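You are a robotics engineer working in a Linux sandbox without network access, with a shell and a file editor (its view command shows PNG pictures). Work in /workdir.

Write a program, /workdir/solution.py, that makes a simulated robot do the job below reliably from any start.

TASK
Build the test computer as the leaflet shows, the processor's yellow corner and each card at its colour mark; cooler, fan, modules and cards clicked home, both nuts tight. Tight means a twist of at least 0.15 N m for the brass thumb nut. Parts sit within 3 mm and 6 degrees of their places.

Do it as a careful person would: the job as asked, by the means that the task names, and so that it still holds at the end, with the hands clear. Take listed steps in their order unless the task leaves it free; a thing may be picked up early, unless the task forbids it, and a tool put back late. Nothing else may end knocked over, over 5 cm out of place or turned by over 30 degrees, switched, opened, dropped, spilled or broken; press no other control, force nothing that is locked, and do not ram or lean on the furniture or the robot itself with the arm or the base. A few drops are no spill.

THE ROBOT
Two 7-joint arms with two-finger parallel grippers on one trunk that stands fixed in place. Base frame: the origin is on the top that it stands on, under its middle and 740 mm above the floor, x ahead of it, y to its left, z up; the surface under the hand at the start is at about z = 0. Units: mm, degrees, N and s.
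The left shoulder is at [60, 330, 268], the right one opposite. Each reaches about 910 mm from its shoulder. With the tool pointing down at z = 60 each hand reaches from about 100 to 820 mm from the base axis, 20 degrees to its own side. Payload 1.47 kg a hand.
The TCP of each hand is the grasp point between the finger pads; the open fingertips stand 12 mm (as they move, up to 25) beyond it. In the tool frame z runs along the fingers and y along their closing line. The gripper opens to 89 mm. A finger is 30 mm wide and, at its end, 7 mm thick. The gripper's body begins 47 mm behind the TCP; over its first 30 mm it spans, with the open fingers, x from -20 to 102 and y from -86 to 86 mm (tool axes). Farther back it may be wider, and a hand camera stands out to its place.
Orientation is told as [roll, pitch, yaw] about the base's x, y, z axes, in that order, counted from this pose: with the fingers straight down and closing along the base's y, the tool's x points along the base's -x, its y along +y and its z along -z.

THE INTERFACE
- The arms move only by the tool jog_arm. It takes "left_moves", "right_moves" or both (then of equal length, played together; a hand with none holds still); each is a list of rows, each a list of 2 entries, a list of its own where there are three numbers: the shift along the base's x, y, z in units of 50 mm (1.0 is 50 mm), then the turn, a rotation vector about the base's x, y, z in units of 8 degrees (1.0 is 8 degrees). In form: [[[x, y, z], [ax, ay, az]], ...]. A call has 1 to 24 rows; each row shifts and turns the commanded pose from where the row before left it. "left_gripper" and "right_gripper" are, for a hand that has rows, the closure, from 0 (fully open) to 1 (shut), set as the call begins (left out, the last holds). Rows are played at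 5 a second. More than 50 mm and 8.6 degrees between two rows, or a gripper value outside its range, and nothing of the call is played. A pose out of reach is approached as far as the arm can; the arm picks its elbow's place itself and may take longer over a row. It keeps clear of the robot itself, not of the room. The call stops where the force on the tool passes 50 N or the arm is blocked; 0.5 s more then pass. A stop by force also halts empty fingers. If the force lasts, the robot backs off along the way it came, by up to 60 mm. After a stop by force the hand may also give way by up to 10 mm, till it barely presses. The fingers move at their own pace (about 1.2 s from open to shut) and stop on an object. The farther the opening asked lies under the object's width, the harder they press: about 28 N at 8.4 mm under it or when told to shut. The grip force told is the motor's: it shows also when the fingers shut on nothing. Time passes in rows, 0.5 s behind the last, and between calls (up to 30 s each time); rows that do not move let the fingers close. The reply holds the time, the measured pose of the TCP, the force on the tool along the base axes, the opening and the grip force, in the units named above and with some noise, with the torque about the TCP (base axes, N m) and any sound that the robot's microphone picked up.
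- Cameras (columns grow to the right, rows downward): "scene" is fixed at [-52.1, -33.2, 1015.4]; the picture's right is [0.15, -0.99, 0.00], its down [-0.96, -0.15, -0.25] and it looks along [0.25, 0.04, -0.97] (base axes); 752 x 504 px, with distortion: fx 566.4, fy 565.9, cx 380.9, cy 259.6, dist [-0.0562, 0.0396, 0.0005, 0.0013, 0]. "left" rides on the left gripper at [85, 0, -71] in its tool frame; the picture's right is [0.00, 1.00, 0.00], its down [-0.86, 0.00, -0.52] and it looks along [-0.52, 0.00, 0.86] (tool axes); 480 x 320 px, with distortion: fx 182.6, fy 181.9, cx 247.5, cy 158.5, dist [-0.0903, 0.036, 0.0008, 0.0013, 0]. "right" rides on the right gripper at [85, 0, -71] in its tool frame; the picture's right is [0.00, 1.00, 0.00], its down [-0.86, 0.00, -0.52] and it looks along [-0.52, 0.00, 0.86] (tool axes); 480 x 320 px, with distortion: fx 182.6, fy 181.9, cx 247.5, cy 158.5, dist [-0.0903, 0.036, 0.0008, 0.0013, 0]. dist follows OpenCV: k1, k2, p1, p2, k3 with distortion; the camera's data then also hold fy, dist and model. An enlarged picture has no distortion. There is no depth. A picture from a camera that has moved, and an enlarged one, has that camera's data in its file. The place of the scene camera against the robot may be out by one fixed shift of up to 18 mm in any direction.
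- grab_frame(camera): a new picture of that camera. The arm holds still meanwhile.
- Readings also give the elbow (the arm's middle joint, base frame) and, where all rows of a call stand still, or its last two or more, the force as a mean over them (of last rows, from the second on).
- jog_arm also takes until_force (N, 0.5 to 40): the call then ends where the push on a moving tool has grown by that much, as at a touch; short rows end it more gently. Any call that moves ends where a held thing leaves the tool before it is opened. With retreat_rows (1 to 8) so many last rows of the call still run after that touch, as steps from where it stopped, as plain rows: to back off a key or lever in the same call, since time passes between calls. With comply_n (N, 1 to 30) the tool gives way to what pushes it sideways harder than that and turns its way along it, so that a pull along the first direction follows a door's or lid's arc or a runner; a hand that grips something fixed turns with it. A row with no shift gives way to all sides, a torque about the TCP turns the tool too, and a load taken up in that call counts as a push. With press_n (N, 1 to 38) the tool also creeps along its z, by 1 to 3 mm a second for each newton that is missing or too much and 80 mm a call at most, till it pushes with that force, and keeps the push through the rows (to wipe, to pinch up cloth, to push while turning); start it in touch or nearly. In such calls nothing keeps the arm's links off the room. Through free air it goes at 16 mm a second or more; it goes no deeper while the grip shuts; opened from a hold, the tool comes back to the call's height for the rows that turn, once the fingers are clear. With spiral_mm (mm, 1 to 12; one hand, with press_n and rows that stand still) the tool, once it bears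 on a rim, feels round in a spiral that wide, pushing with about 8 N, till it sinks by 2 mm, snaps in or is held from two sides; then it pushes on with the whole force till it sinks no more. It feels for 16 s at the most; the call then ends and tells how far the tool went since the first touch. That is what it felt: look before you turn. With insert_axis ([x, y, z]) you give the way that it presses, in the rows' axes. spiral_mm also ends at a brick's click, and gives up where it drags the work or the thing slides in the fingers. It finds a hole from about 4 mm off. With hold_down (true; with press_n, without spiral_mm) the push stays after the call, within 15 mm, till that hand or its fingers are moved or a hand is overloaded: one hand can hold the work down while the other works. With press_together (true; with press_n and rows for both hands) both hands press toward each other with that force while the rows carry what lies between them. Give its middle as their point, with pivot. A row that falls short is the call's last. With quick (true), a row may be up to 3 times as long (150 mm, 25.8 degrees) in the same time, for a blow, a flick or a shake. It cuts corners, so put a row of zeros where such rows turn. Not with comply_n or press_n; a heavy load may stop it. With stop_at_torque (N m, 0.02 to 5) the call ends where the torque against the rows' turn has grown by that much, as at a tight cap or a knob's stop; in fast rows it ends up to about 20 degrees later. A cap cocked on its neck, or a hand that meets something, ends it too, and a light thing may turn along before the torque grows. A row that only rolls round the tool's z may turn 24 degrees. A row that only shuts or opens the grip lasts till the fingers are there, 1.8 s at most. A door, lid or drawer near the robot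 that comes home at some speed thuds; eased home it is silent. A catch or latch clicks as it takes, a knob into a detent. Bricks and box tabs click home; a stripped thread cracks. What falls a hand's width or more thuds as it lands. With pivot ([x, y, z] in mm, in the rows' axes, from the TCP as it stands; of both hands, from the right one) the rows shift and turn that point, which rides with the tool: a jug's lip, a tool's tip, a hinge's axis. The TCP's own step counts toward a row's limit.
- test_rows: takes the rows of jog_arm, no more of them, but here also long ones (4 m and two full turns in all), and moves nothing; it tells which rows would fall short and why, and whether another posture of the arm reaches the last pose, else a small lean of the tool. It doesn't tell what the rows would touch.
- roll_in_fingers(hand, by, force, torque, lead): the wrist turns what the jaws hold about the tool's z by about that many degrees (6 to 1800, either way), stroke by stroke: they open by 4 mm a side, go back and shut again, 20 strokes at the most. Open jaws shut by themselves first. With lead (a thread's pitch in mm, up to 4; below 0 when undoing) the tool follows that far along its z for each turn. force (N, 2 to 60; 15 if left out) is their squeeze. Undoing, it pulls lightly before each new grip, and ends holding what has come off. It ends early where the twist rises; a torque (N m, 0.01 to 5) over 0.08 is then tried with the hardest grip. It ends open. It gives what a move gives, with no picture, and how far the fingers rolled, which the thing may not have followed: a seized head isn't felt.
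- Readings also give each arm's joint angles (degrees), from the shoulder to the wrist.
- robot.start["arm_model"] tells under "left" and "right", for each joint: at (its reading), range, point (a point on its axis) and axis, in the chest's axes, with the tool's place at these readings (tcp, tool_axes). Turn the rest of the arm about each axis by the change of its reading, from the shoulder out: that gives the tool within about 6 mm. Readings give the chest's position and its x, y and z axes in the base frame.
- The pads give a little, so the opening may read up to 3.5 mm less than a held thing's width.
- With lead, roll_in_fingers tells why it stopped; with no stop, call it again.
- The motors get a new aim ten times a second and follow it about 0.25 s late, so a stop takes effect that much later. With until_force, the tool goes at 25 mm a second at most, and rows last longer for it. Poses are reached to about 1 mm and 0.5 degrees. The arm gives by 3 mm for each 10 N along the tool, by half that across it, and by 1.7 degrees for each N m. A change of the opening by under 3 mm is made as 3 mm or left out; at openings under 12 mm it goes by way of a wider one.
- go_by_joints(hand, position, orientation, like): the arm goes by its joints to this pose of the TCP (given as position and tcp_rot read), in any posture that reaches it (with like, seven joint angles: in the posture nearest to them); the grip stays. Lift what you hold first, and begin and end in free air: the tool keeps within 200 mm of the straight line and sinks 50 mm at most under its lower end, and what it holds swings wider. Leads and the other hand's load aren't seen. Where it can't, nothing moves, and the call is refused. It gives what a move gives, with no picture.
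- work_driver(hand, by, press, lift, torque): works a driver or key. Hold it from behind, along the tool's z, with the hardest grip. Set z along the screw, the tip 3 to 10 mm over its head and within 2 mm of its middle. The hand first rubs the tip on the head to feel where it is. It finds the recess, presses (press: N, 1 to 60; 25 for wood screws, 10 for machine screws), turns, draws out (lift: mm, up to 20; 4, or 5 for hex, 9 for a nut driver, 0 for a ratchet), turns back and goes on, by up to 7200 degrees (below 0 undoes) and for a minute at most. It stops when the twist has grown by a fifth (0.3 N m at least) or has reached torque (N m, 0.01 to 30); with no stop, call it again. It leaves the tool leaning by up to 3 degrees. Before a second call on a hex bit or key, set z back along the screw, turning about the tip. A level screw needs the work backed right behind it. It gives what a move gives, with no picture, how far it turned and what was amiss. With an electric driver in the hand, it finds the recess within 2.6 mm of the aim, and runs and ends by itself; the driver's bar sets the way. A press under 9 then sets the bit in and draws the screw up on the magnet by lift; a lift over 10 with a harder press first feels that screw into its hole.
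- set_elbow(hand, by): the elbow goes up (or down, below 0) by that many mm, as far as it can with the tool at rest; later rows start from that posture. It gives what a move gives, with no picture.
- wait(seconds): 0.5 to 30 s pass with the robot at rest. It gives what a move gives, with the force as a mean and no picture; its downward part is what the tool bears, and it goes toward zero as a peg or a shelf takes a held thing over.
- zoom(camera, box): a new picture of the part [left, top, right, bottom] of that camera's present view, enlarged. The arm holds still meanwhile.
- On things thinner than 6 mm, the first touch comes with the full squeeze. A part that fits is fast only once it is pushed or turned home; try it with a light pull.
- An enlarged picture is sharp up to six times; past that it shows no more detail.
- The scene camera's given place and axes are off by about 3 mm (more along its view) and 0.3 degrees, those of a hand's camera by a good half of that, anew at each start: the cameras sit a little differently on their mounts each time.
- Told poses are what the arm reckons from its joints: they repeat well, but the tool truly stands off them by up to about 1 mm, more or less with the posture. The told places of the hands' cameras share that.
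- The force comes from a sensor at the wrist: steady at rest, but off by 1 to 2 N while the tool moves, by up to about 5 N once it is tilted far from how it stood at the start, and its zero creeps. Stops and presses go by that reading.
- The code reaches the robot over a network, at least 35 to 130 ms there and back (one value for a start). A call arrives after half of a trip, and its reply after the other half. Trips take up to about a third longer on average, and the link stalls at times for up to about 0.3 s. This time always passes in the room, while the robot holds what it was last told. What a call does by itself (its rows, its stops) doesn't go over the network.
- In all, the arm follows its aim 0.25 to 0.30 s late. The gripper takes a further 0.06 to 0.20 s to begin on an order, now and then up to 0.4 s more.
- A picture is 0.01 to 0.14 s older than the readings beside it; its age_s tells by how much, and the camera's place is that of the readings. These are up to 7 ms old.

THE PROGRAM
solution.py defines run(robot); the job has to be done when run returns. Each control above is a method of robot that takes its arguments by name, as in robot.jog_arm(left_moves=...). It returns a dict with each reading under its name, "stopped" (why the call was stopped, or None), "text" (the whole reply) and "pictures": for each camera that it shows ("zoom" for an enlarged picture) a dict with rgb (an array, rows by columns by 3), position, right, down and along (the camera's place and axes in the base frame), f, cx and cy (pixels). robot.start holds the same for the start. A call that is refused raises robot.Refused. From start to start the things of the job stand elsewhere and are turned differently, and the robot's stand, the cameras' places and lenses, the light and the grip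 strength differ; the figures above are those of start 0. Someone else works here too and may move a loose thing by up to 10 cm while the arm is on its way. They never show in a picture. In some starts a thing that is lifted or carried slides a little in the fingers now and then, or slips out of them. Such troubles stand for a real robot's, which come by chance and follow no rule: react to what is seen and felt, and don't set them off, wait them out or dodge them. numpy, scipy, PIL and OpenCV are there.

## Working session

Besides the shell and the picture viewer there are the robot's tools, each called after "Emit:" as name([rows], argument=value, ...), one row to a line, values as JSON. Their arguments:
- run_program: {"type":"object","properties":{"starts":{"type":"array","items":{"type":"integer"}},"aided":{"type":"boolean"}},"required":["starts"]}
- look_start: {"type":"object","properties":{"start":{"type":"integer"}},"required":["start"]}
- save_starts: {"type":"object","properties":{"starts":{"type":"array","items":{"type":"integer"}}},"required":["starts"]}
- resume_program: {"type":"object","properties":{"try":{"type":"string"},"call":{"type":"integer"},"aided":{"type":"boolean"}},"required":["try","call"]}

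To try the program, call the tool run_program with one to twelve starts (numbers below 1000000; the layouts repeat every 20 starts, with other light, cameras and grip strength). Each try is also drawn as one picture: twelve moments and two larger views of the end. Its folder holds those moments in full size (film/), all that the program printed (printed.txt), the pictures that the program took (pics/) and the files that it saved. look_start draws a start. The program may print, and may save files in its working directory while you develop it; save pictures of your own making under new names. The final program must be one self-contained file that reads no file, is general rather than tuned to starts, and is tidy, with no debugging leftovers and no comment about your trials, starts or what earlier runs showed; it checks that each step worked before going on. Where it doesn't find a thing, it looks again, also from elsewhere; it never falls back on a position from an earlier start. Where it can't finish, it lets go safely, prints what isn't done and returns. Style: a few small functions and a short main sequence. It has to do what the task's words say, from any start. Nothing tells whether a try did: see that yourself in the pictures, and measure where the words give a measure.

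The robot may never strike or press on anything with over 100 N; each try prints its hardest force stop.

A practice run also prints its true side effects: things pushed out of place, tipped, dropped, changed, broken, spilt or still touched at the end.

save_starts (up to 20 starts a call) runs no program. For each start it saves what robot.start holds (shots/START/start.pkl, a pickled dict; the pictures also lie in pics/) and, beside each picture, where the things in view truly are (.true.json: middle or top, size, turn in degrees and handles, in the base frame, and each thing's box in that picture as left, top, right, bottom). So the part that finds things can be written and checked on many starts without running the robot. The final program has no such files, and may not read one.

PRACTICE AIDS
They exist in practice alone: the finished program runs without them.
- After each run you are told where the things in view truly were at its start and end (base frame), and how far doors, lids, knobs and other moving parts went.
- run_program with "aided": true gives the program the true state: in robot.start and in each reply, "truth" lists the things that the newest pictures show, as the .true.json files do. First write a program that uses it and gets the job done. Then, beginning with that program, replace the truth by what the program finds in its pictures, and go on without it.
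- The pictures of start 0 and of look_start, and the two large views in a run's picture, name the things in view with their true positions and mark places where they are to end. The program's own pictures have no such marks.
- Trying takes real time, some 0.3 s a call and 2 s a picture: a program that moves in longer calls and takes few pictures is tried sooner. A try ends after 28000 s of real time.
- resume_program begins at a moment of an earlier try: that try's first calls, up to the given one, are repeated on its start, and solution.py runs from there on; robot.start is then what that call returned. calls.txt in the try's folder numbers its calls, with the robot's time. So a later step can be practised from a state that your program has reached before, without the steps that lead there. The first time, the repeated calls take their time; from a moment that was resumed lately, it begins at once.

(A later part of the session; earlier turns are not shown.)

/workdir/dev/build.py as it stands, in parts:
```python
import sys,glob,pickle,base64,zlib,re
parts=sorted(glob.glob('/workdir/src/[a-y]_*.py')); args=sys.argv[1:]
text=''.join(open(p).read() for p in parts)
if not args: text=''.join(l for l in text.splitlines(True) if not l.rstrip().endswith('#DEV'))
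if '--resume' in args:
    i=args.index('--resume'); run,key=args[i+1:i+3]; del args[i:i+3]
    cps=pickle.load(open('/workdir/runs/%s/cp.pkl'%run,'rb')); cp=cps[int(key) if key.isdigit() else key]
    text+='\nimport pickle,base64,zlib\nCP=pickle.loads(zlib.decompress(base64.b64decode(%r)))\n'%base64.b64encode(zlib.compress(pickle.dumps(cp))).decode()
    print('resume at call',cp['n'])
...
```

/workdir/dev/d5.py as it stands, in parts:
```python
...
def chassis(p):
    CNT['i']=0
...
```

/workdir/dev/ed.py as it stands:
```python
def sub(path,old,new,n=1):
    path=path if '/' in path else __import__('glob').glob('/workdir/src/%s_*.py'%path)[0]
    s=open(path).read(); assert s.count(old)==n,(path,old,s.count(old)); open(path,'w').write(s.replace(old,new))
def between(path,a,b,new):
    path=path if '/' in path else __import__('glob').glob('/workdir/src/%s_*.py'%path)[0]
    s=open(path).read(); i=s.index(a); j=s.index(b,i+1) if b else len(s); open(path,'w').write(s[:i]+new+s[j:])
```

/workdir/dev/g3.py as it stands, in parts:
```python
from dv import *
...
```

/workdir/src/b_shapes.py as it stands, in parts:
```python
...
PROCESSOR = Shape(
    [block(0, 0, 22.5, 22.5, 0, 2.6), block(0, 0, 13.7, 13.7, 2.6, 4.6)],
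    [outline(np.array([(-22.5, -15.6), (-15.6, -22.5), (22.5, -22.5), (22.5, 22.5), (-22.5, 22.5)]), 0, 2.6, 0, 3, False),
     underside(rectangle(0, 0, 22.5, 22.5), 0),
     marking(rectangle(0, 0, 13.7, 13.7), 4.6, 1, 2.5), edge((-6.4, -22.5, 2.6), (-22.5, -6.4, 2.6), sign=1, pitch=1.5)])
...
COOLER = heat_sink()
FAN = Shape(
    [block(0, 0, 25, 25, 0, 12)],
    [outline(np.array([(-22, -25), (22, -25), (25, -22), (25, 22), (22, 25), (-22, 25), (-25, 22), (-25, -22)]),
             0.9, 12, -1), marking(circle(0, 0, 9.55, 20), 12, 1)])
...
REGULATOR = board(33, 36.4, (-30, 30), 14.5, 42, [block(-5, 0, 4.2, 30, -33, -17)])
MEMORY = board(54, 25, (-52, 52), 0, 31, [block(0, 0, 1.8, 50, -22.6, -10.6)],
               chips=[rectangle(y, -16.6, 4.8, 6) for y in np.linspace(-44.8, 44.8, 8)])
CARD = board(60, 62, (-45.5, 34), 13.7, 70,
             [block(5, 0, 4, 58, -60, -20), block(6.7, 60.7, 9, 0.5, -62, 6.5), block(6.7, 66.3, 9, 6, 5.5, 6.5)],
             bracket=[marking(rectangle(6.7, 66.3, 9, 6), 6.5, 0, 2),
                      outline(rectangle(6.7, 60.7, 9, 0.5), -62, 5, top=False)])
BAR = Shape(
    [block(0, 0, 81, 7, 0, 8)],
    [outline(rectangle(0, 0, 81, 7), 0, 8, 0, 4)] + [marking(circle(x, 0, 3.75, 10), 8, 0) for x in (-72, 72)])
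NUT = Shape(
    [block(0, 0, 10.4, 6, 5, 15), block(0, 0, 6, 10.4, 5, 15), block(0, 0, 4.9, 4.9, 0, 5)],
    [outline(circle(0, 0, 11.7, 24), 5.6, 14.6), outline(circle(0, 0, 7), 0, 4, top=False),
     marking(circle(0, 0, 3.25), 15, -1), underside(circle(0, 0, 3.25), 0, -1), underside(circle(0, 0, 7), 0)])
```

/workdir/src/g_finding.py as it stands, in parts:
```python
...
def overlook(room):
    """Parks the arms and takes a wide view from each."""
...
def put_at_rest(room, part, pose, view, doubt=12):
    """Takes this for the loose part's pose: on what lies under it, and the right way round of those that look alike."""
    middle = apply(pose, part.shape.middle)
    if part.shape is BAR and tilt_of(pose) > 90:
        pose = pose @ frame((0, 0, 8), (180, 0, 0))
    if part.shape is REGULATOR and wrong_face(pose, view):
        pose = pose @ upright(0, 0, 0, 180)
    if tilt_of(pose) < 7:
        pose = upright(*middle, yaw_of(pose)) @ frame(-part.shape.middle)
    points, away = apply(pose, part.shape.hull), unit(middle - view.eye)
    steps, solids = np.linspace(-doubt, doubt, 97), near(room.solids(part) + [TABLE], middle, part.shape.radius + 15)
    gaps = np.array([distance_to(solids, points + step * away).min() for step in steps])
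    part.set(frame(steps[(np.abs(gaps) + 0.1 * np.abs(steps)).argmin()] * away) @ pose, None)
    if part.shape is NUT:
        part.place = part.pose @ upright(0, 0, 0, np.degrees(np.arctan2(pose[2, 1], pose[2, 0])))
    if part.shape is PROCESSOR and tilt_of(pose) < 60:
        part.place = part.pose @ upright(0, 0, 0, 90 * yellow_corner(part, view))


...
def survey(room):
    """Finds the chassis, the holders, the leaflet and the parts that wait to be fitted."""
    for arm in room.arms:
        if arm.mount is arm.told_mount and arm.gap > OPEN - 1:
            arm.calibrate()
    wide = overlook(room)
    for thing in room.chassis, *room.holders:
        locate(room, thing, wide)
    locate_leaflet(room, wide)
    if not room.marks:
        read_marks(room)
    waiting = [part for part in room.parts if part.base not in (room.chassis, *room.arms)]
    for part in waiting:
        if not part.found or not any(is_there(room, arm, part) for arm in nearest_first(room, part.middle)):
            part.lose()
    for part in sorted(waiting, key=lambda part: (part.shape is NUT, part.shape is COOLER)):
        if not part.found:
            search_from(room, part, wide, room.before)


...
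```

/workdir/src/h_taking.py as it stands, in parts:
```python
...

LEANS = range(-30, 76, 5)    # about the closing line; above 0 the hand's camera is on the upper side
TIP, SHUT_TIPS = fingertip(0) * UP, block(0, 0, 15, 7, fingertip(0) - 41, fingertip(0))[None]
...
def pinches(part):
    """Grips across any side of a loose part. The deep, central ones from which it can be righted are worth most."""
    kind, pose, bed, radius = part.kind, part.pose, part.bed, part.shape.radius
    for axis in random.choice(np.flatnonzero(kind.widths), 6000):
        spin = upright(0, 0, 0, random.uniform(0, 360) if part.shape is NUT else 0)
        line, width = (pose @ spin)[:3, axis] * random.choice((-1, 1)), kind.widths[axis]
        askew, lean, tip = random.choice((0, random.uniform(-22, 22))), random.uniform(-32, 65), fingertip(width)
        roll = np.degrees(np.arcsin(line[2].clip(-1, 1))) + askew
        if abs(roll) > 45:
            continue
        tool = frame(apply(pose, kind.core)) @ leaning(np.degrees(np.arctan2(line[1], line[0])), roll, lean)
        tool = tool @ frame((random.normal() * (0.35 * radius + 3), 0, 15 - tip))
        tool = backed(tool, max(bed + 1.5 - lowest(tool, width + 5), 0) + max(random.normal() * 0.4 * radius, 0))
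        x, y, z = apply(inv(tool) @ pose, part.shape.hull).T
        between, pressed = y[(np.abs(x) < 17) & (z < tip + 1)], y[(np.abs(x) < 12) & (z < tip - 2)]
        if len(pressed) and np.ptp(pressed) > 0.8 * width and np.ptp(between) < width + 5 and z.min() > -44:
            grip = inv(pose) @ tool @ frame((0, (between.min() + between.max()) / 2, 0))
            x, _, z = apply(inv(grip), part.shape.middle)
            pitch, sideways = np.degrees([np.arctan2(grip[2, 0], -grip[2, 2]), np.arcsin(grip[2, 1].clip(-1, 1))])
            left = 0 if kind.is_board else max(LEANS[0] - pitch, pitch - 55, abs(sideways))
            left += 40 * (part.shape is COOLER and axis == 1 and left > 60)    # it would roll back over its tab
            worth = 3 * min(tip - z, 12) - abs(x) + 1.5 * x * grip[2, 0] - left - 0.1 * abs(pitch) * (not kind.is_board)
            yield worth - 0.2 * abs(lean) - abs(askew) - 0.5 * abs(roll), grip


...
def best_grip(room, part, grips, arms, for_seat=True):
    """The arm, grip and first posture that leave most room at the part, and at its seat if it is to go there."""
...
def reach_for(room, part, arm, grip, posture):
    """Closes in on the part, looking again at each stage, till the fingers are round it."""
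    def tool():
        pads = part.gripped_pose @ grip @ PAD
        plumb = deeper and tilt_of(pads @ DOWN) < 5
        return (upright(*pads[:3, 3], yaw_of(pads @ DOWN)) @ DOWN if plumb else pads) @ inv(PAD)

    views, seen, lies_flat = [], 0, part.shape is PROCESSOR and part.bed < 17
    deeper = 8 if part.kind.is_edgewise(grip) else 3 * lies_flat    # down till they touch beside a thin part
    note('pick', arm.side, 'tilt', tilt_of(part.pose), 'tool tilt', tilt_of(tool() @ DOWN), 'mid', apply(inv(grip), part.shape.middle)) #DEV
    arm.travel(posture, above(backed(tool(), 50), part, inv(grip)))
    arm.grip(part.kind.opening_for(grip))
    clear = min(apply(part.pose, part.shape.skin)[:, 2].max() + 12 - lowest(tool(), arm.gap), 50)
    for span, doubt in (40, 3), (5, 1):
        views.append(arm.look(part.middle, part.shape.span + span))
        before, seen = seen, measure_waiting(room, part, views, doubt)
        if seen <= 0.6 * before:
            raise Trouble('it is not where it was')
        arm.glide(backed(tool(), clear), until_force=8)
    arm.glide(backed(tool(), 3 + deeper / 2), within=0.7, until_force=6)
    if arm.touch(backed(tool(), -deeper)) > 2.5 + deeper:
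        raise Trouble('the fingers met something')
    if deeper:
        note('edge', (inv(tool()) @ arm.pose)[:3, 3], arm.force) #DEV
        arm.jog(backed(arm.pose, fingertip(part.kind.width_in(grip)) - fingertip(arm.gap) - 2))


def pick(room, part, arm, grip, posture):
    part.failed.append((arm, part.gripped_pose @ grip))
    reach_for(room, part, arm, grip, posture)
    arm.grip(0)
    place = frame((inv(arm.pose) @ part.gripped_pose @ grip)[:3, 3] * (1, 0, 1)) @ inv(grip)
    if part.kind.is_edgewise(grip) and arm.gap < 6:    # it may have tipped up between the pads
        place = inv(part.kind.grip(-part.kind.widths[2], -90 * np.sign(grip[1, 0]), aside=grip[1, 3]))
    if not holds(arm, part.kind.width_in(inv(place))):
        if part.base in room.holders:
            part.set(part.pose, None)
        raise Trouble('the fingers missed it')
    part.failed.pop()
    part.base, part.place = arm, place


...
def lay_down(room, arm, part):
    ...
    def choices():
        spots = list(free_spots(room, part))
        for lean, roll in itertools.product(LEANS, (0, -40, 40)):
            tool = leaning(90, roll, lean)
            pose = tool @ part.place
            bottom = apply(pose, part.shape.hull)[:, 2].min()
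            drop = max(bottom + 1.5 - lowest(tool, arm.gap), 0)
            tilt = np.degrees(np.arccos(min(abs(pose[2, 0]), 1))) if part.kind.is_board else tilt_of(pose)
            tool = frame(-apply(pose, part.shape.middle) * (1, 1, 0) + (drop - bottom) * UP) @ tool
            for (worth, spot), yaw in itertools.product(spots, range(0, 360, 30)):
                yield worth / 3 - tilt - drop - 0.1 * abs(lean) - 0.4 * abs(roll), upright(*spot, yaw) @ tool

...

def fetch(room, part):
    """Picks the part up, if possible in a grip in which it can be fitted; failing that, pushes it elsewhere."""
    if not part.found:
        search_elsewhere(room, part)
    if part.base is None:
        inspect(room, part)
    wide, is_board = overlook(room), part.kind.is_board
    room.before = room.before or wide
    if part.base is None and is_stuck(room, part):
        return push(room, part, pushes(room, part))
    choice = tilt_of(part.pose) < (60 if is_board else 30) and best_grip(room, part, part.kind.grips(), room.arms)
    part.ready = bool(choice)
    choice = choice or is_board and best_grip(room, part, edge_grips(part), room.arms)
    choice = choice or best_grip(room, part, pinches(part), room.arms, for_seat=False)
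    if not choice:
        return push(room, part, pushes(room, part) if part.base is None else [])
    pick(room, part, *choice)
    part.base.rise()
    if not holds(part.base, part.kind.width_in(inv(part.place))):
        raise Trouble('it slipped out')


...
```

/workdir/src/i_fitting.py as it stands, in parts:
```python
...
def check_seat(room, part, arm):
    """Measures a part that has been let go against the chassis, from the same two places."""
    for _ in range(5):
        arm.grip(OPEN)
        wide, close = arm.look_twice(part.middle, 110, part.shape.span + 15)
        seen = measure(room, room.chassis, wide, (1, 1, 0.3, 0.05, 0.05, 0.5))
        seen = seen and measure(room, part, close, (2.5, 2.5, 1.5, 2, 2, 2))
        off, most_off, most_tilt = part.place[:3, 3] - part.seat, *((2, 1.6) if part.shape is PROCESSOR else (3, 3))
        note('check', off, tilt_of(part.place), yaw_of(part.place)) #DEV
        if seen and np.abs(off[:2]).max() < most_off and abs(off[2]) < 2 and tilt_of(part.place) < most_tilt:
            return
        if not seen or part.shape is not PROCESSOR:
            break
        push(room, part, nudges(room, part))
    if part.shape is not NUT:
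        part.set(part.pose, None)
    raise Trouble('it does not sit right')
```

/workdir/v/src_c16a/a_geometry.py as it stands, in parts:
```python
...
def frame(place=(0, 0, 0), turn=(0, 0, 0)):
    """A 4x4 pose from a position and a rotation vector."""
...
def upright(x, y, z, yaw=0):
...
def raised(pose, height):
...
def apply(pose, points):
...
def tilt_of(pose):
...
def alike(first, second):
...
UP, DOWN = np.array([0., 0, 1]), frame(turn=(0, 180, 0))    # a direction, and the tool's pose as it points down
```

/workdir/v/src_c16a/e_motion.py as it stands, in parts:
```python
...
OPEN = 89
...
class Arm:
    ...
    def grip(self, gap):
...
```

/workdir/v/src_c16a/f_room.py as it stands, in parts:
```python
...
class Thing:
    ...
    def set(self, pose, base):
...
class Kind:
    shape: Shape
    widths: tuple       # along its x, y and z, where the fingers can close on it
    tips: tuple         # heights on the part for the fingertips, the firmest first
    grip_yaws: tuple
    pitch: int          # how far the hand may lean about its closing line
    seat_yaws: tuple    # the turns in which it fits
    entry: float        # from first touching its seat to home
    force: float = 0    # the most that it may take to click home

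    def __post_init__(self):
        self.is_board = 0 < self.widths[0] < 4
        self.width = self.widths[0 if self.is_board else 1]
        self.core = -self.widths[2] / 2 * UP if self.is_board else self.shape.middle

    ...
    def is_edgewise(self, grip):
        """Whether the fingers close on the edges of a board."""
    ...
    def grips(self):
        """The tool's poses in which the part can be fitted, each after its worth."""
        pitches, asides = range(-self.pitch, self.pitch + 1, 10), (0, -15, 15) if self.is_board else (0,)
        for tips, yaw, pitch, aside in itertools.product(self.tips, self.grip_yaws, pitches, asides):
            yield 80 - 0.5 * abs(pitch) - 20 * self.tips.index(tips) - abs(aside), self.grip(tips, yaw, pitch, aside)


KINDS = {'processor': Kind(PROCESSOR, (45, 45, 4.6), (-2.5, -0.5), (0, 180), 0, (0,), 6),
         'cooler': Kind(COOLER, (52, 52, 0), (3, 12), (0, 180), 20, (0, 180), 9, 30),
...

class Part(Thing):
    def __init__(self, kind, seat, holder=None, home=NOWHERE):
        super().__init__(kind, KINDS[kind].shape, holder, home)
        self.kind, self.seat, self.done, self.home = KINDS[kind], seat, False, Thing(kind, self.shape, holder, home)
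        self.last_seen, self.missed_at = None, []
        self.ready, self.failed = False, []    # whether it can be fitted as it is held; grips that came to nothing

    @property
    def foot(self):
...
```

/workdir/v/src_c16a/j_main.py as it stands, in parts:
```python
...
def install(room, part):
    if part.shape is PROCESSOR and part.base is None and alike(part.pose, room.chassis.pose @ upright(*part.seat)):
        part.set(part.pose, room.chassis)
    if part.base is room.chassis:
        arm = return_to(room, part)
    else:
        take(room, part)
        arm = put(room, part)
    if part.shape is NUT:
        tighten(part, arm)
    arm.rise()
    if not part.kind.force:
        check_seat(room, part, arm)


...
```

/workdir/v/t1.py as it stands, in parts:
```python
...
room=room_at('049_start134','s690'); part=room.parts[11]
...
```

```bash
cd /workdir; cat src/d_vision*
```

```text
# ---------------------------------------------------------------- seeing

def facing(edges, sight):
    """For edges seen along these lines: whether the left face shows, and whether the edge stands out."""
    along, left, right = ((edges[:, k:k + 3] * sight).sum(1) for k in (3, 6, 9))
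    grazed = (np.abs(along) > 0.97) | (right == 0) & (left < 0.2)
    return left > 1e-6, ((left > 1e-6) != (right > 1e-6)) & ~grazed


class View:
    """An enlarged picture with its camera, and the hand that hides part of it."""

    def __init__(self, picture, camera, hand, grey=128):
        self.rgb, self.grey = picture['rgb'].astype(np.float32), grey
        self.f, self.centre = picture['f'], np.array([picture['cx'], picture['cy']])
        self.camera, self.eye, self.hand = camera, camera[:3, 3], hand

    def move(self, change):
        self.camera = change @ self.camera
        self.eye = self.camera[:3, 3]

    def project(self, points):
        local = (points - self.eye) @ self.camera[:3, :3]
        return local[..., :2] / np.maximum(local[..., 2:], 1) * self.f + self.centre

    def ground(self, spots, height):
        """Where the rays through these spots of the picture come down to this height."""
        rays = (spots - self.centre) / self.f @ self.camera[:3, :2].T + self.camera[:3, 2]
        return self.eye + rays * (height - self.eye[2]) / np.minimum(rays[..., 2:], -0.01)

    def cover(self, solids, margin):
        """A mask of the solids in the picture, grown by so many pixels."""
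        mask = np.zeros(self.rgb.shape[:2], np.uint8)
        for pose, boxes in solids:
            for row in boxes:
                corners = apply(pose, skin([row], 1e4))
                if ((corners - self.eye) @ self.camera[:3, 2]).min() > 20:
                    cv2.fillConvexPoly(mask, cv2.convexHull(np.rint(self.project(corners)).astype(np.int32)), 1)
        grow = cv2.dilate if margin > 0 else cv2.erode
        return grow(mask, np.ones((3, 3)), iterations=abs(margin)) > 0

    def colours(self, points):
        u, v = np.rint(self.project(points)).astype(int).clip(0, np.array(self.rgb.shape[1::-1]) - 1).T
        return self.rgb[v, u]

    def shows(self, points, solids):
        spots = self.project(points)
        shown = ((spots > 3) & (spots < np.array(self.rgb.shape[1::-1]) - 4)).all(1)
        shown[shown] = ~hidden_by(solids + self.hand, self.eye, points[shown])
        return shown

    def edges(self, shape, pose, solids):
        """The shape's edges that show here: their points, their normals in the picture, and their signs."""
        points = apply(pose, shape.edges[:, :3])
        sight = unit(apply(inv(pose), self.eye) - shape.edges[:, :3])
        left, keep = facing(shape.edges, sight)
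        keep[keep] = self.shows(points[keep], solids + [(pose, shape.boxes)])
        rows, points = shape.edges[keep], points[keep]
        along = unit(self.project(points + rows[:, 3:6] @ pose[:3, :3].T * 0.1) - self.project(points))
        return rows[:, :3], along[:, ::-1] * (1, -1), rows[:, 12] * np.where(left[keep], 1, -1)

    def nearest_edges(self, spots, normals, signs, reach):
        """For each spot, how far along its normal the picture has a matching edge, and whether it has one."""
        steps = np.arange(-np.ceil(reach) - 3, np.ceil(reach) + 3.1, 0.5)
        sideways = normals[:, None, None, ::-1] * (1, -1) * np.arange(-2, 3)[:, None]
        grid = (spots[:, None, None] + normals[:, None, None] * steps[:, None, None] + sideways).astype(np.float32)
        strips = cv2.remap(self.rgb, grid.reshape(len(spots), -1, 2), None, cv2.INTER_LINEAR,
                           borderMode=cv2.BORDER_REPLICATE).reshape(*grid.shape[:3], 3)
        slopes = 2 * gaussian_filter1d(strips, 1.5, axis=1, order=1)
        slope = slopes.mean(2)
        strength = np.linalg.norm(slope, axis=2) * (slope.sum(2) * signs[:, None] >= 0)
        ragged = np.linalg.norm(slopes.std(2), axis=2)
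        peaks = (strength >= np.roll(strength, 1, 1)) & (strength > np.roll(strength, -1, 1))
        peaks &= (np.abs(steps) <= reach + 0.25) & (strength > FAINT) & (strength > 2 * ragged)
        best = (peaks * np.sqrt(strength) * np.exp(-(steps / reach) ** 2)).argmax(1).clip(1, len(steps) - 2)
        rows = np.arange(len(spots))
        before, at, after = (strength[rows, best + k] for k in (-1, 0, 1))
        return steps[best] + 0.25 * (before - after) / np.minimum(before - 2 * at + after, -1e-6), peaks[rows, best]


FAINT = 3.0
SURE = 0.4    # the share of a thing's edges that must show where it is taken to be
Match = namedtuple('Match', 'pose share least')    # least: the share among those that run in the worst direction
TURNS = np.concatenate([(Rotation.from_euler('z', yaw, degrees=True) * Rotation.create_group('O')).as_matrix()
                        for yaw in range(0, 90, 9)] + [Rotation.random(2500, random_state=0).as_matrix()])


def edge_maps(rgb):
    """Four layers that tell, whatever the contrast, which way the picture's edges run and which side is brighter."""
    smooth = cv2.GaussianBlur(rgb, (0, 0), 0.7)
    gx, gy = cv2.Sobel(smooth, -1, 1, 0) / 8, cv2.Sobel(smooth, -1, 0, 1) / 8
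    xx, xy, yy = (gx * gx).sum(2), (gx * gy).sum(2), (gy * gy).sum(2)
    scale = 2 * cv2.GaussianBlur(xx + yy, (0, 0), 1.6) + FAINT ** 2
    root = np.sqrt(3 * scale)
    return np.dstack([(xx - yy) / scale, 2 * xy / scale, gx.sum(2) / root, gy.sum(2) / root])


def edge_weights(normals, signs):
    """What each of those layers should hold at edges with these normals."""
    x, y = normals.T
    return np.c_[np.c_[x * x - y * y, 2 * x * y] * (signs == 0)[:, None], normals * signs[:, None]].astype(np.float32)


def placed(poses, points):
    return points @ poses[:, :3, :3].transpose(0, 2, 1) + poses[:, None, :3, 3]


class Guess:
    """A pose and how far it may be out: shifts along and turns about the axes of a pivot."""

    def __init__(self, pose, pivot, doubt):
        self.pose, self.pivot, self.doubt = pose, pivot, np.array(doubt, float)

    def changed(self, changes):
        moves = np.tile(np.eye(4), (len(changes), 1, 1))
        moves[:, :3, :3] = Rotation.from_rotvec(changes[:, 3:], degrees=True).as_matrix()
        moves[:, :3, 3] = changes[:, :3]
        return self.pivot @ moves @ (inv(self.pivot) @ self.pose)


def search(shape, views, guess, solids):
    """The change of the guess that lays the shape's edges best on the pictures' edges."""
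    doubt, cues = guess.doubt, []
    for view in views:
        points, normals, signs = view.edges(shape, guess.pose, solids)
        some = random.permutation(len(points))[:160]
        pixels = view.f / np.linalg.norm(apply(guess.pose, shape.middle) - view.eye)
        cues.append((view, edge_maps(view.rgb), points[some], edge_weights(normals, signs)[some], pixels))
    leaders, count = np.zeros((1, 6)), max(sum(len(cue[2]) for cue in cues), 1)
    for spread in (1, 0.45, 0.2, 0.1, 0.05):
        changes = np.r_[leaders, random.choice(leaders, 2500) + random.normal(size=(2500, 6)) * doubt * spread]
        poses, scores = guess.changed(changes), np.zeros(len(changes))
        for view, maps, points, weights, pixels in cues:
            blur = max(0.5, 0.2 * spread * doubt[:3].max() * pixels)
            u, v = np.rint(view.project(placed(poses, points))).astype(int).T
            layers = cv2.GaussianBlur(maps, (0, 0), blur)[v.clip(0, len(maps) - 1), u.clip(0, maps.shape[1] - 1)]
            scores += np.einsum('pnk,pk->n', layers, weights) * np.hypot(1, blur / 1.3) / count
        order = np.argsort(0.008 * ((changes / doubt) ** 2).sum(1) - scores)
        leaders = changes[order[:round(10 + 50 * spread)]]
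    return leaders[0]


def polish(shape, views, guess, solids, change):
    """Draws the shape's edges onto the nearest ones in the pictures; tells what it found."""
    stiffness = guess.doubt ** -2
    for reach in (3, 2, 1.5, 1.5):
        poses = guess.changed(change + np.r_[np.zeros((1, 6)), 0.01 * np.eye(6)])
        slopes, misses, seen = np.zeros((0, 6)), np.zeros(0), np.zeros(0, bool)
        for view in views:
            points, normals, signs = view.edges(shape, poses[0], solids)
            if len(points):
                spots = view.project(placed(poses, points))
                miss, found = view.nearest_edges(spots[0], normals, signs, reach)
                slopes = np.r_[slopes, ((spots[1:] - spots[0]) * normals).sum(2).T / 0.01]
                misses, seen = np.r_[misses, miss], np.r_[seen, found]
        step = np.zeros(6)
        for _ in range(5):
            weighted = slopes.T * seen / (1 + ((misses - slopes @ step) / (0.3 * reach)) ** 2) / (1 + len(seen) / 40)
            step = np.linalg.solve(weighted @ slopes + np.diag(stiffness), weighted @ misses - stiffness * change)
        change = change + step
    seen &= np.abs(misses - slopes @ step) < 1
    shifts = slopes[:, :2]
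    least = eigh(shifts[seen].T @ shifts[seen], shifts.T @ shifts + 10 * np.eye(2), eigvals_only=True)[0]
    return Match(guess.changed(change[None])[0], seen.sum() / max(len(seen), 25), least)


def fit(shape, views, guess, solids):
    starts = np.zeros(6), search(shape, views, guess, solids)
    return max((polish(shape, views, guess, solids, start) for start in starts), key=lambda match: match.share)


def contrast(view, shape, pose):
    """How little the colours within the shape's outline have in common with those round it, from 0 to 1."""
    logs = np.log(view.rgb + 30)
    colours = np.dstack([logs.mean(2) * 0.75 - 3.4, np.diff(logs)])
    hull = cv2.convexHull(np.rint(view.project(apply(pose, shape.hull))).astype(np.int32))
    outside = cv2.fillConvexPoly(np.ones(logs.shape[:2], np.uint8), hull, 0)
    away = cv2.distanceTransform(outside, cv2.DIST_L2, 3)
    regions = view.cover([(pose, shape.boxes)], -1), (away > 1.5) & (away < 2.5 + 0.1 * np.sqrt((outside == 0).sum()))
    counts = [np.histogramdd(colours[region], 24, [(-0.9, 0.9)] * 3)[0] / max(region.sum(), 1) for region in regions]
    return 1 - np.minimum(*(gaussian_filter(count, 0.6) for count in counts)).sum()


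def coarse_maps(view, blur):
    """The directions of the picture's edges, at a scale of so many pixels, with little regard to soft shadows."""
    logs = 180 * np.log(view.rgb + 30)
    maps = sum(edge_maps(cv2.GaussianBlur(picture, (0, 0), blur / 3) - 0.7 * cv2.GaussianBlur(picture, (0, 0), 3 * blur))
               for picture in (view.rgb, logs - logs.mean(2, keepdims=True)))
    return cv2.GaussianBlur(maps[..., :2], (0, 0), 0.8 * blur)


def likely_poses(shape, view, place, reach, bed):
    """For standing, leaning, lying and overturned, the poses near the place and on the bed that suit the picture best."""
    pixels = view.f / np.linalg.norm(place - view.eye)
    blur = max(shape.radius * pixels / 16, 1)
    maps, steps = coarse_maps(view, blur), np.arange(-reach * pixels, reach * pixels, 1.5 * blur)
    shifts = np.stack(np.meshgrid(steps, steps), -1).reshape(-1, 2)
    edges, found = random.permutation(shape.edges)[:300], []
    for turn in TURNS:
        middle = view.ground(view.project(place), bed - ((shape.skin - shape.middle) @ turn[2]).min())
        rows = edges[facing(edges, unit((view.eye - middle) @ turn + shape.middle - edges[:, :3]))[1]]
        points = (rows[:, :3] - shape.middle) @ turn.T + middle
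        spots = view.project(points)
        x, y = unit(view.project(points + rows[:, 3:6] @ turn.T * 0.1) - spots).T
        ways = np.c_[y * y - x * x, -2 * x * y]
        ways /= 1 + ways @ ways.mean(0, keepdims=True).T    # rare directions count for more
        layers = cv2.remap(maps, (spots + shifts[:, None]).astype(np.float32), None, cv2.INTER_NEAREST)
        scores = layers.reshape(len(shifts), -1) @ ways.ravel() / np.sqrt((ways ** 2).sum() + 10)
        found.append((scores.max(), view.ground(view.project(middle) + shifts[scores.argmax()], middle[2]), turn))
    found.sort(key=by_worth, reverse=True)
    for low, high in itertools.pairwise((0, 5, 30, 75, 105, 175, 181)):
        taken = []
        for _, middle, turn in found:
            axes = turn[:, 2] if shape is NUT else turn
            if low <= tilt_of(turn) < high and len(taken) < 4 and all(np.abs(axes - old).max() > 0.3 for old in taken):
                taken.append(axes)
                pose = frame(middle - turn @ shape.middle)
                pose[:3, :3] = turn
                yield pose
```

```bash
cd /workdir; cp -r src v/src_c17a; export PYTHONPATH=$PYTHONPATH:dev; python3 - <<'E'
from ed import *
sub('f',"    pitch: int          # how far the hand may lean about its closing line\n","    pitches: tuple      # how the hand may lean about its closing line\n")
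sub('f',"""        pitches, asides = range(-self.pitch, self.pitch + 1, 10), (0, -15, 15) if self.is_board else (0,)
        for tips, yaw, pitch, aside in itertools.product(self.tips, self.grip_yaws, pitches, asides):
""","""        asides = (0, -15, 15) if self.is_board else (0,)
        for tips, yaw, pitch, aside in itertools.product(self.tips, self.grip_yaws, self.pitches, asides):
""")
between('f',"KINDS = {","class Part(Thing):",'''def up_to(angle):
    return range(-angle, angle + 1, 10)


KINDS = {'processor': Kind(PROCESSOR, (45, 45, 4.6), (-2.5,), (0, 180), up_to(10), (0,), 6),
         'cooler': Kind(COOLER, (52, 52, 0), (3, 12), (0, 180), up_to(20), (0, 180), 9, 30),
         'fan': Kind(FAN, (50, 50, 12), (1.5, 5), (0, 90, 180, 270), up_to(20), (0, 90, 180, 270), 7.5, 30),
         'regulator': Kind(REGULATOR, (1.6, 66, 42), (-13, -9), (90, 270), up_to(30), (0,), 7, 22),
         'memory module': Kind(MEMORY, (3.6, 0, 31), (-22, -17), (90, 270), up_to(40), (-90, 90), 6, 22),
         'card': Kind(CARD, (1.6, 0, 70), (-16, -11), (90, 270), up_to(30), (0,), 9, 22),
         'clamp bar': Kind(BAR, (0, 14, 8), (1,), (0, 180), up_to(20), (0, 180), 19.5),
         'nut': Kind(NUT, (24, 24, 15), (1, 5.5), range(0, 360, 30), (0,), range(0, 360, 30), 12)}
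# A processor with no room under its rim is taken by its lid, on which only the corners of the fingertips get a hold.
BY_LID = Kind(PROCESSOR, (28.2, 28.2, 0), (3.2,), (0, 90, 180, 270), (-12, 12), (0,), 6)


''')
sub('h',"""        plumb = deeper and tilt_of(pads @ DOWN) < 5
""","""        plumb = edgewise and tilt_of(pads @ DOWN) < 5
""")
sub('h',"""    views, seen, lies_flat = [], 0, part.shape is PROCESSOR and part.bed < 17
    deeper = 8 if part.kind.is_edgewise(grip) else 3 * lies_flat    # down till they touch beside a thin part
""","""    views, seen, edgewise = [], 0, part.kind.is_edgewise(grip)
    thin = part.kind is BY_LID or part.shape is PROCESSOR and part.bed < 17
    deeper = 8 if edgewise else 3 * thin    # down till they touch beside a thin part
""")
sub('h',"""    choice = tilt_of(part.pose) < (60 if is_board else 30) and best_grip(room, part, part.kind.grips(), room.arms)
    part.ready = bool(choice)
""","""    choice = fitting_grip(room, part)
    part.ready = bool(choice)
""")
sub('h',"""def fetch(room, part):
""",'''def fitting_grip(room, part):
    """The best of the grips in which the part can be fitted, if it lies so that there is one."""
    if part.shape is PROCESSOR and part.base is None and tilt_of(part.pose) < 10:
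        part.kind = BY_LID
        grips = [(worth - 100 * abs((part.pose @ grip)[2, 1]), grip) for worth, grip in BY_LID.grips()]
        if choice := best_grip(room, part, grips, room.arms):
            return choice
    part.kind = KINDS[part.name]
    return tilt_of(part.pose) < (60 if part.kind.is_board else 30) and best_grip(room, part, part.kind.grips(), room.arms)


def fetch(room, part):
''')
sub('h',"""    wide, is_board = overlook(room), part.kind.is_board
""","""    wide = overlook(room)
""")
sub('h',"choice or is_board and best_grip","choice or part.kind.is_board and best_grip")
sub('h',"LEANS = range(-30, 76, 5) ","LEANS = range(-30, 91, 5) ")
sub('h',"random.uniform(-32, 65)","random.uniform(-35, 65)")
sub('h',"""            left = 0 if kind.is_board else max(LEANS[0] - pitch, pitch - 55, abs(sideways))
""","""            most = LEANS[-1] if part.shape is PROCESSOR else 55
            left = 0 if kind.is_board else max(LEANS[0] - pitch, pitch - most, abs(sideways))
""")
sub('h',"""            tool = frame(-apply(pose, part.shape.middle) * (1, 1, 0) + (drop - bottom) * UP) @ tool
""","""            tilt += 3 * np.clip(tilt - 62, 0, 20) * (part.shape is PROCESSOR)    # it would topple back from its edge
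            tool = frame(-apply(pose, part.shape.middle) * (1, 1, 0) + (drop - bottom) * UP) @ tool
""")
sub('h',"""    part.set(part.pose, None)
    arm.grip(arm.gap + 12)
""","""    part.set(raised(part.pose, -part.bed), None)
    arm.grip(arm.gap + 12)
""")
sub('g',"    if tilt_of(pose) < 7:\n        pose = upright(*middle","    if tilt_of(pose) < (3 if part.shape is PROCESSOR else 7):\n        pose = upright(*middle")
sub('j',"""    if part.shape is PROCESSOR and part.base is None and alike(part.pose, room.chassis.pose @ upright(*part.seat)):
        part.set(part.pose, room.chassis)
""","")
sub('i',"""    for _ in range(5):
        arm.grip(OPEN)""","""    for nudged in range(4):
        arm.grip(OPEN)""")
sub('i',"abs(off[2]) < 2 and tilt_of","-3.5 < off[2] < 2 and tilt_of")
sub('i',"        if not seen or part.shape is not PROCESSOR:\n","        if not seen or part.shape is not PROCESSOR or nudged == 3:\n")
E
python3 dev/build.py && python3 -c "import solution"; grep -n "rec#\|surveyed\|^fan" runs/059_start247/printed.txt | cut -c1-100 | sed -n 1,60p
```

```text
1998 lines
49:  rec#44 NUT 0.36 x1 [ 272. -245.   16.] tilt 3
50:  rec#45 NUT 0.42 x1 [ 208. -235.   16.] tilt 3
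51:  * surveyed s27 []
140:  rec#74 COOLER 0.56 x1 [169.  81.  44.] tilt 18
141:  * surveyed s113 []
147:  rec#75 COOLER 0.43 x2 [170.  81.  43.] tilt 17
182:  rec#78 COOLER 0.36 x2 [ 359. -379.   24.] tilt 1
252:fan: dropped on purpose
270:  rec#103 FAN 0.23 x1 [190.  99.  50.] tilt 95
271:  rec#104 FAN 0.02 x1 [ 281. -182.   41.] tilt 94
272:  rec#105 FAN 0.09 x1 [483. 284.  35.] tilt 82
273:  rec#106 FAN 0.31 x1 [490. 158.  39.] tilt 113
274:  rec#107 FAN 0.26 x1 [200.  51.  39.] tilt 148
275:  rec#108 FAN 0.25 x1 [500.  -6.  44.] tilt 121
276:  rec#109 FAN 0.19 x1 [191. 102.  52.] tilt 100
277:  rec#110 FAN 0.24 x1 [180. 125.  34.] tilt 167
278:  rec#111 FAN 0.18 x1 [ 475. -518.   48.] tilt 72
279:  rec#112 FAN 0.05 x1 [ 279. -156.   33.] tilt 150
280:  * surveyed s249 []
286:  rec#113 FAN 0.04 x2 [518. 172.  31.] tilt 75
287:  rec#114 FAN 0.02 x2 [520. 218.  31.] tilt 64
288:fan: it is not where it was
305:  rec#127 FAN 0.31 x1 [491. 158.  39.] tilt 113
306:  rec#128 FAN 0.30 x1 [491. 156.  37.] tilt 113
307:  rec#129 FAN 0.15 x1 [484. 282.  48.] tilt 115
308:  rec#130 FAN 0.17 x1 [495.  34.  38.] tilt 125
309:  rec#131 FAN 0.03 x1 [ 287. -169.   40.] tilt 131
310:  rec#132 FAN 0.22 x1 [500.  -6.  46.] tilt 119
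311:  rec#133 FAN 0.20 x1 [206.  58.  38.] tilt 145
312:  rec#134 FAN 0.27 x1 [486. 146.  45.] tilt 80
313:  rec#135 FAN 0.21 x1 [190.  99.  51.] tilt 94
314:  rec#136 FAN 0.22 x1 [ 499. -521.   39.] tilt 108
315:  * surveyed s286 []
321:  rec#137 FAN 0.03 x2 [ 471. -516.   26.] tilt 128
322:  rec#138 FAN 0.02 x2 [ 443. -513.   30.] tilt 126
323:fan: it is not where it was
339:  rec#151 FAN 0.24 x1 [ 514. -522.   36.] tilt 106
340:  rec#152 FAN 0.12 x1 [ 461. -523.   33.] tilt 107
341:  rec#153 FAN 0.02 x1 [ 281. -182.   40.] tilt 93
342:  rec#154 FAN 0.05 x1 [ 279. -156.   33.] tilt 149
343:  rec#155 FAN 0.15 x1 [202.  56.  37.] tilt 160
344:  rec#156 FAN 0.20 x1 [190. 101.  52.] tilt 96
345:  rec#157 FAN 0.26 x1 [184. 110.  41.] tilt 146
346:  * surveyed s319 []
352:  rec#158 FAN 0.06 x2 [225. 105.  64.] tilt 81
353:  rec#159 FAN 0.17 x2 [122. 154.  60.] tilt 54
361:fan: it is not where it was
378:  rec#173 FAN 0.31 x1 [123. 198.  48.] tilt 106
379:  rec#174 FAN 0.10 x1 [483. 286.  43.] tilt 74
380:  rec#175 FAN 0.29 x1 [204.  55.  37.] tilt 148
381:  rec#176 FAN 0.02 x1 [ 280. -182.   40.] tilt 93
382:  rec#177 FAN 0.31 x1 [490. 158.  39.] tilt 113
383:  rec#178 FAN 0.17 x1 [495.  32.  38.] tilt 127
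384:  rec#179 FAN 0.29 x1 [190.  95.  52.] tilt 83
385:  rec#180 FAN 0.21 x1 [176. 137.  23.] tilt 178
386:  rec#181 FAN 0.18 x1 [500.  -6.  48.] tilt 116
387:  rec#182 FAN 0.05 x1 [ 279. -157.   32.] tilt 150
388:  * surveyed s364 []
394:  rec#183 FAN 0.08 x2 [ 98. 197.  28.] tilt 2
395:  rec#184 FAN 0.07 x2 [117. 191.  56.] tilt 86
```

```bash
cd /workdir; export PYTHONPATH=$PYTHONPATH:dev; python3 dev/g3.py 059_start247:103,106,107,109,110,158,159,173,175; cat dev/cb.py
```

```text
# cooler benchmark: python3 dev/cb.py [far|near|all] [true]
from dv import *
import multiprocessing as mp
FAR='048_start62:38 048_start63:66 048_start64:38 049_start120:41 050_start140:42,81 050_start144:39 051_start160:44,93,116,158,180 051_start169:81,122 058_start220:48'
NEAR='048_start62:75 048_start63:67 048_start64:58 049_start120:62 050_start140:54,82 050_start144:52 051_start160:75,96,117,138,140,162,183,187,210 051_start169:82,123,144,199 058_start220:62 058_start222:62'
def load():
    try: return pickle.load(open('dev/cb.pkl','rb'))
    except FileNotFoundError: pass
    B=[]
    for s in (FAR+' '+NEAR).split():
        run=s.split(':')[0]; F=fits(run)
        for k in map(int,s.split(':')[1].split(',')):
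            f=F[k]; f['t']=[t for t in f['truth'] if 'cooler' in t['name'] and 'fan' not in t['name']][0]; f['tag']='%s:%d'%(run[-3:],k); B.append(f)
    pickle.dump(B,open('dev/cb.pkl','wb')); return B
class RM:
    def __init__(s,f): s.f=f; s.parts=[]
    def solids(s,*a): return s.f['solids']
def job(f):
    cv2.setNumThreads(1)
    part=Part('cooler',(0,0,0)); views=[viewof(d) for d in f['views']]; room=RM(f); t=f['t']; t0=time.time()
    c=np.array(t['centre']); mid=np.array([0,0,14.])
    if 'true' in sys.argv:
        out=[]
        for s in ((1,-1) if 0<t['tilt']<180 else (1,)):
          for ax in (((1,0,0),(0,1,0)) if 0<t['tilt']<180 else ((1,0,0),)):
            pose=upright(*c,t['yaw'])@frame(turn=np.array(ax)*s*t['tilt'])@frame(-mid)
            pivot=frame(c-views[0].eye)@views[0].camera
            m=fit(COOLER,views,Guess(pose,pivot,(2,2,3,3,3,3)),f['solids']); out.append(m)
        m=max(out,key=lambda m:m.share); pose=m.pose; w=m.share
        extra='least %.2f like %.2f n %d'%(m.least,np.mean([likeness(v,COOLER,pose) for v in views]),len(views[0].edges(COOLER,pose,f['solids'])[0]))
    else:
        w,pose=recognise(room,part,views,f['place']); extra=''
    v=views[0]; e=np.linalg.norm(v.project(apply(pose,mid))-v.project(c))/v.f*np.linalg.norm(c-v.eye); dt=tilt_of(pose)-t['tilt']
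    bad=e>5 or abs(dt)>9
    z=2; u=(v.project(c)*z).round().astype(int)
    im=cv2.copyMakeBorder(draw(v,[(COOLER,pose)],z,f['solids']),200,200,200,200,0)[u[1]:u[1]+400,u[0]:u[0]+400].copy()
    cv2.putText(im,'%s %.2f t%.0f/%d'%(f['tag'],w,tilt_of(pose),t['tilt']),(3,20),0,.6,(255,255,0),2)
    return im,bad,'%s x%d %.2f t%.0f/%d e%.1f %s %s %.0fs'%(f['tag'],len(views),w,tilt_of(pose),t['tilt'],e,'BAD' if bad else '',extra,time.time()-t0)
if __name__=='__main__':
    B=[f for f in load() if 'all' in sys.argv or ('far' in sys.argv and len(f['views'])==1) or ('near' in sys.argv and len(f['views'])==2) or f['tag'] in sys.argv]
    with mp.Pool(2) as p: R=p.map(job,B,1)
    for r in R: print(r[2])
    print('bad',sum(r[1] for r in R),'of',len(R))
    ims=[r[0] for r in R if r[1] or 'show' in sys.argv]
    if ims: montage(ims[:20],5 if len(ims)>12 else 4,'v/a.png')
```

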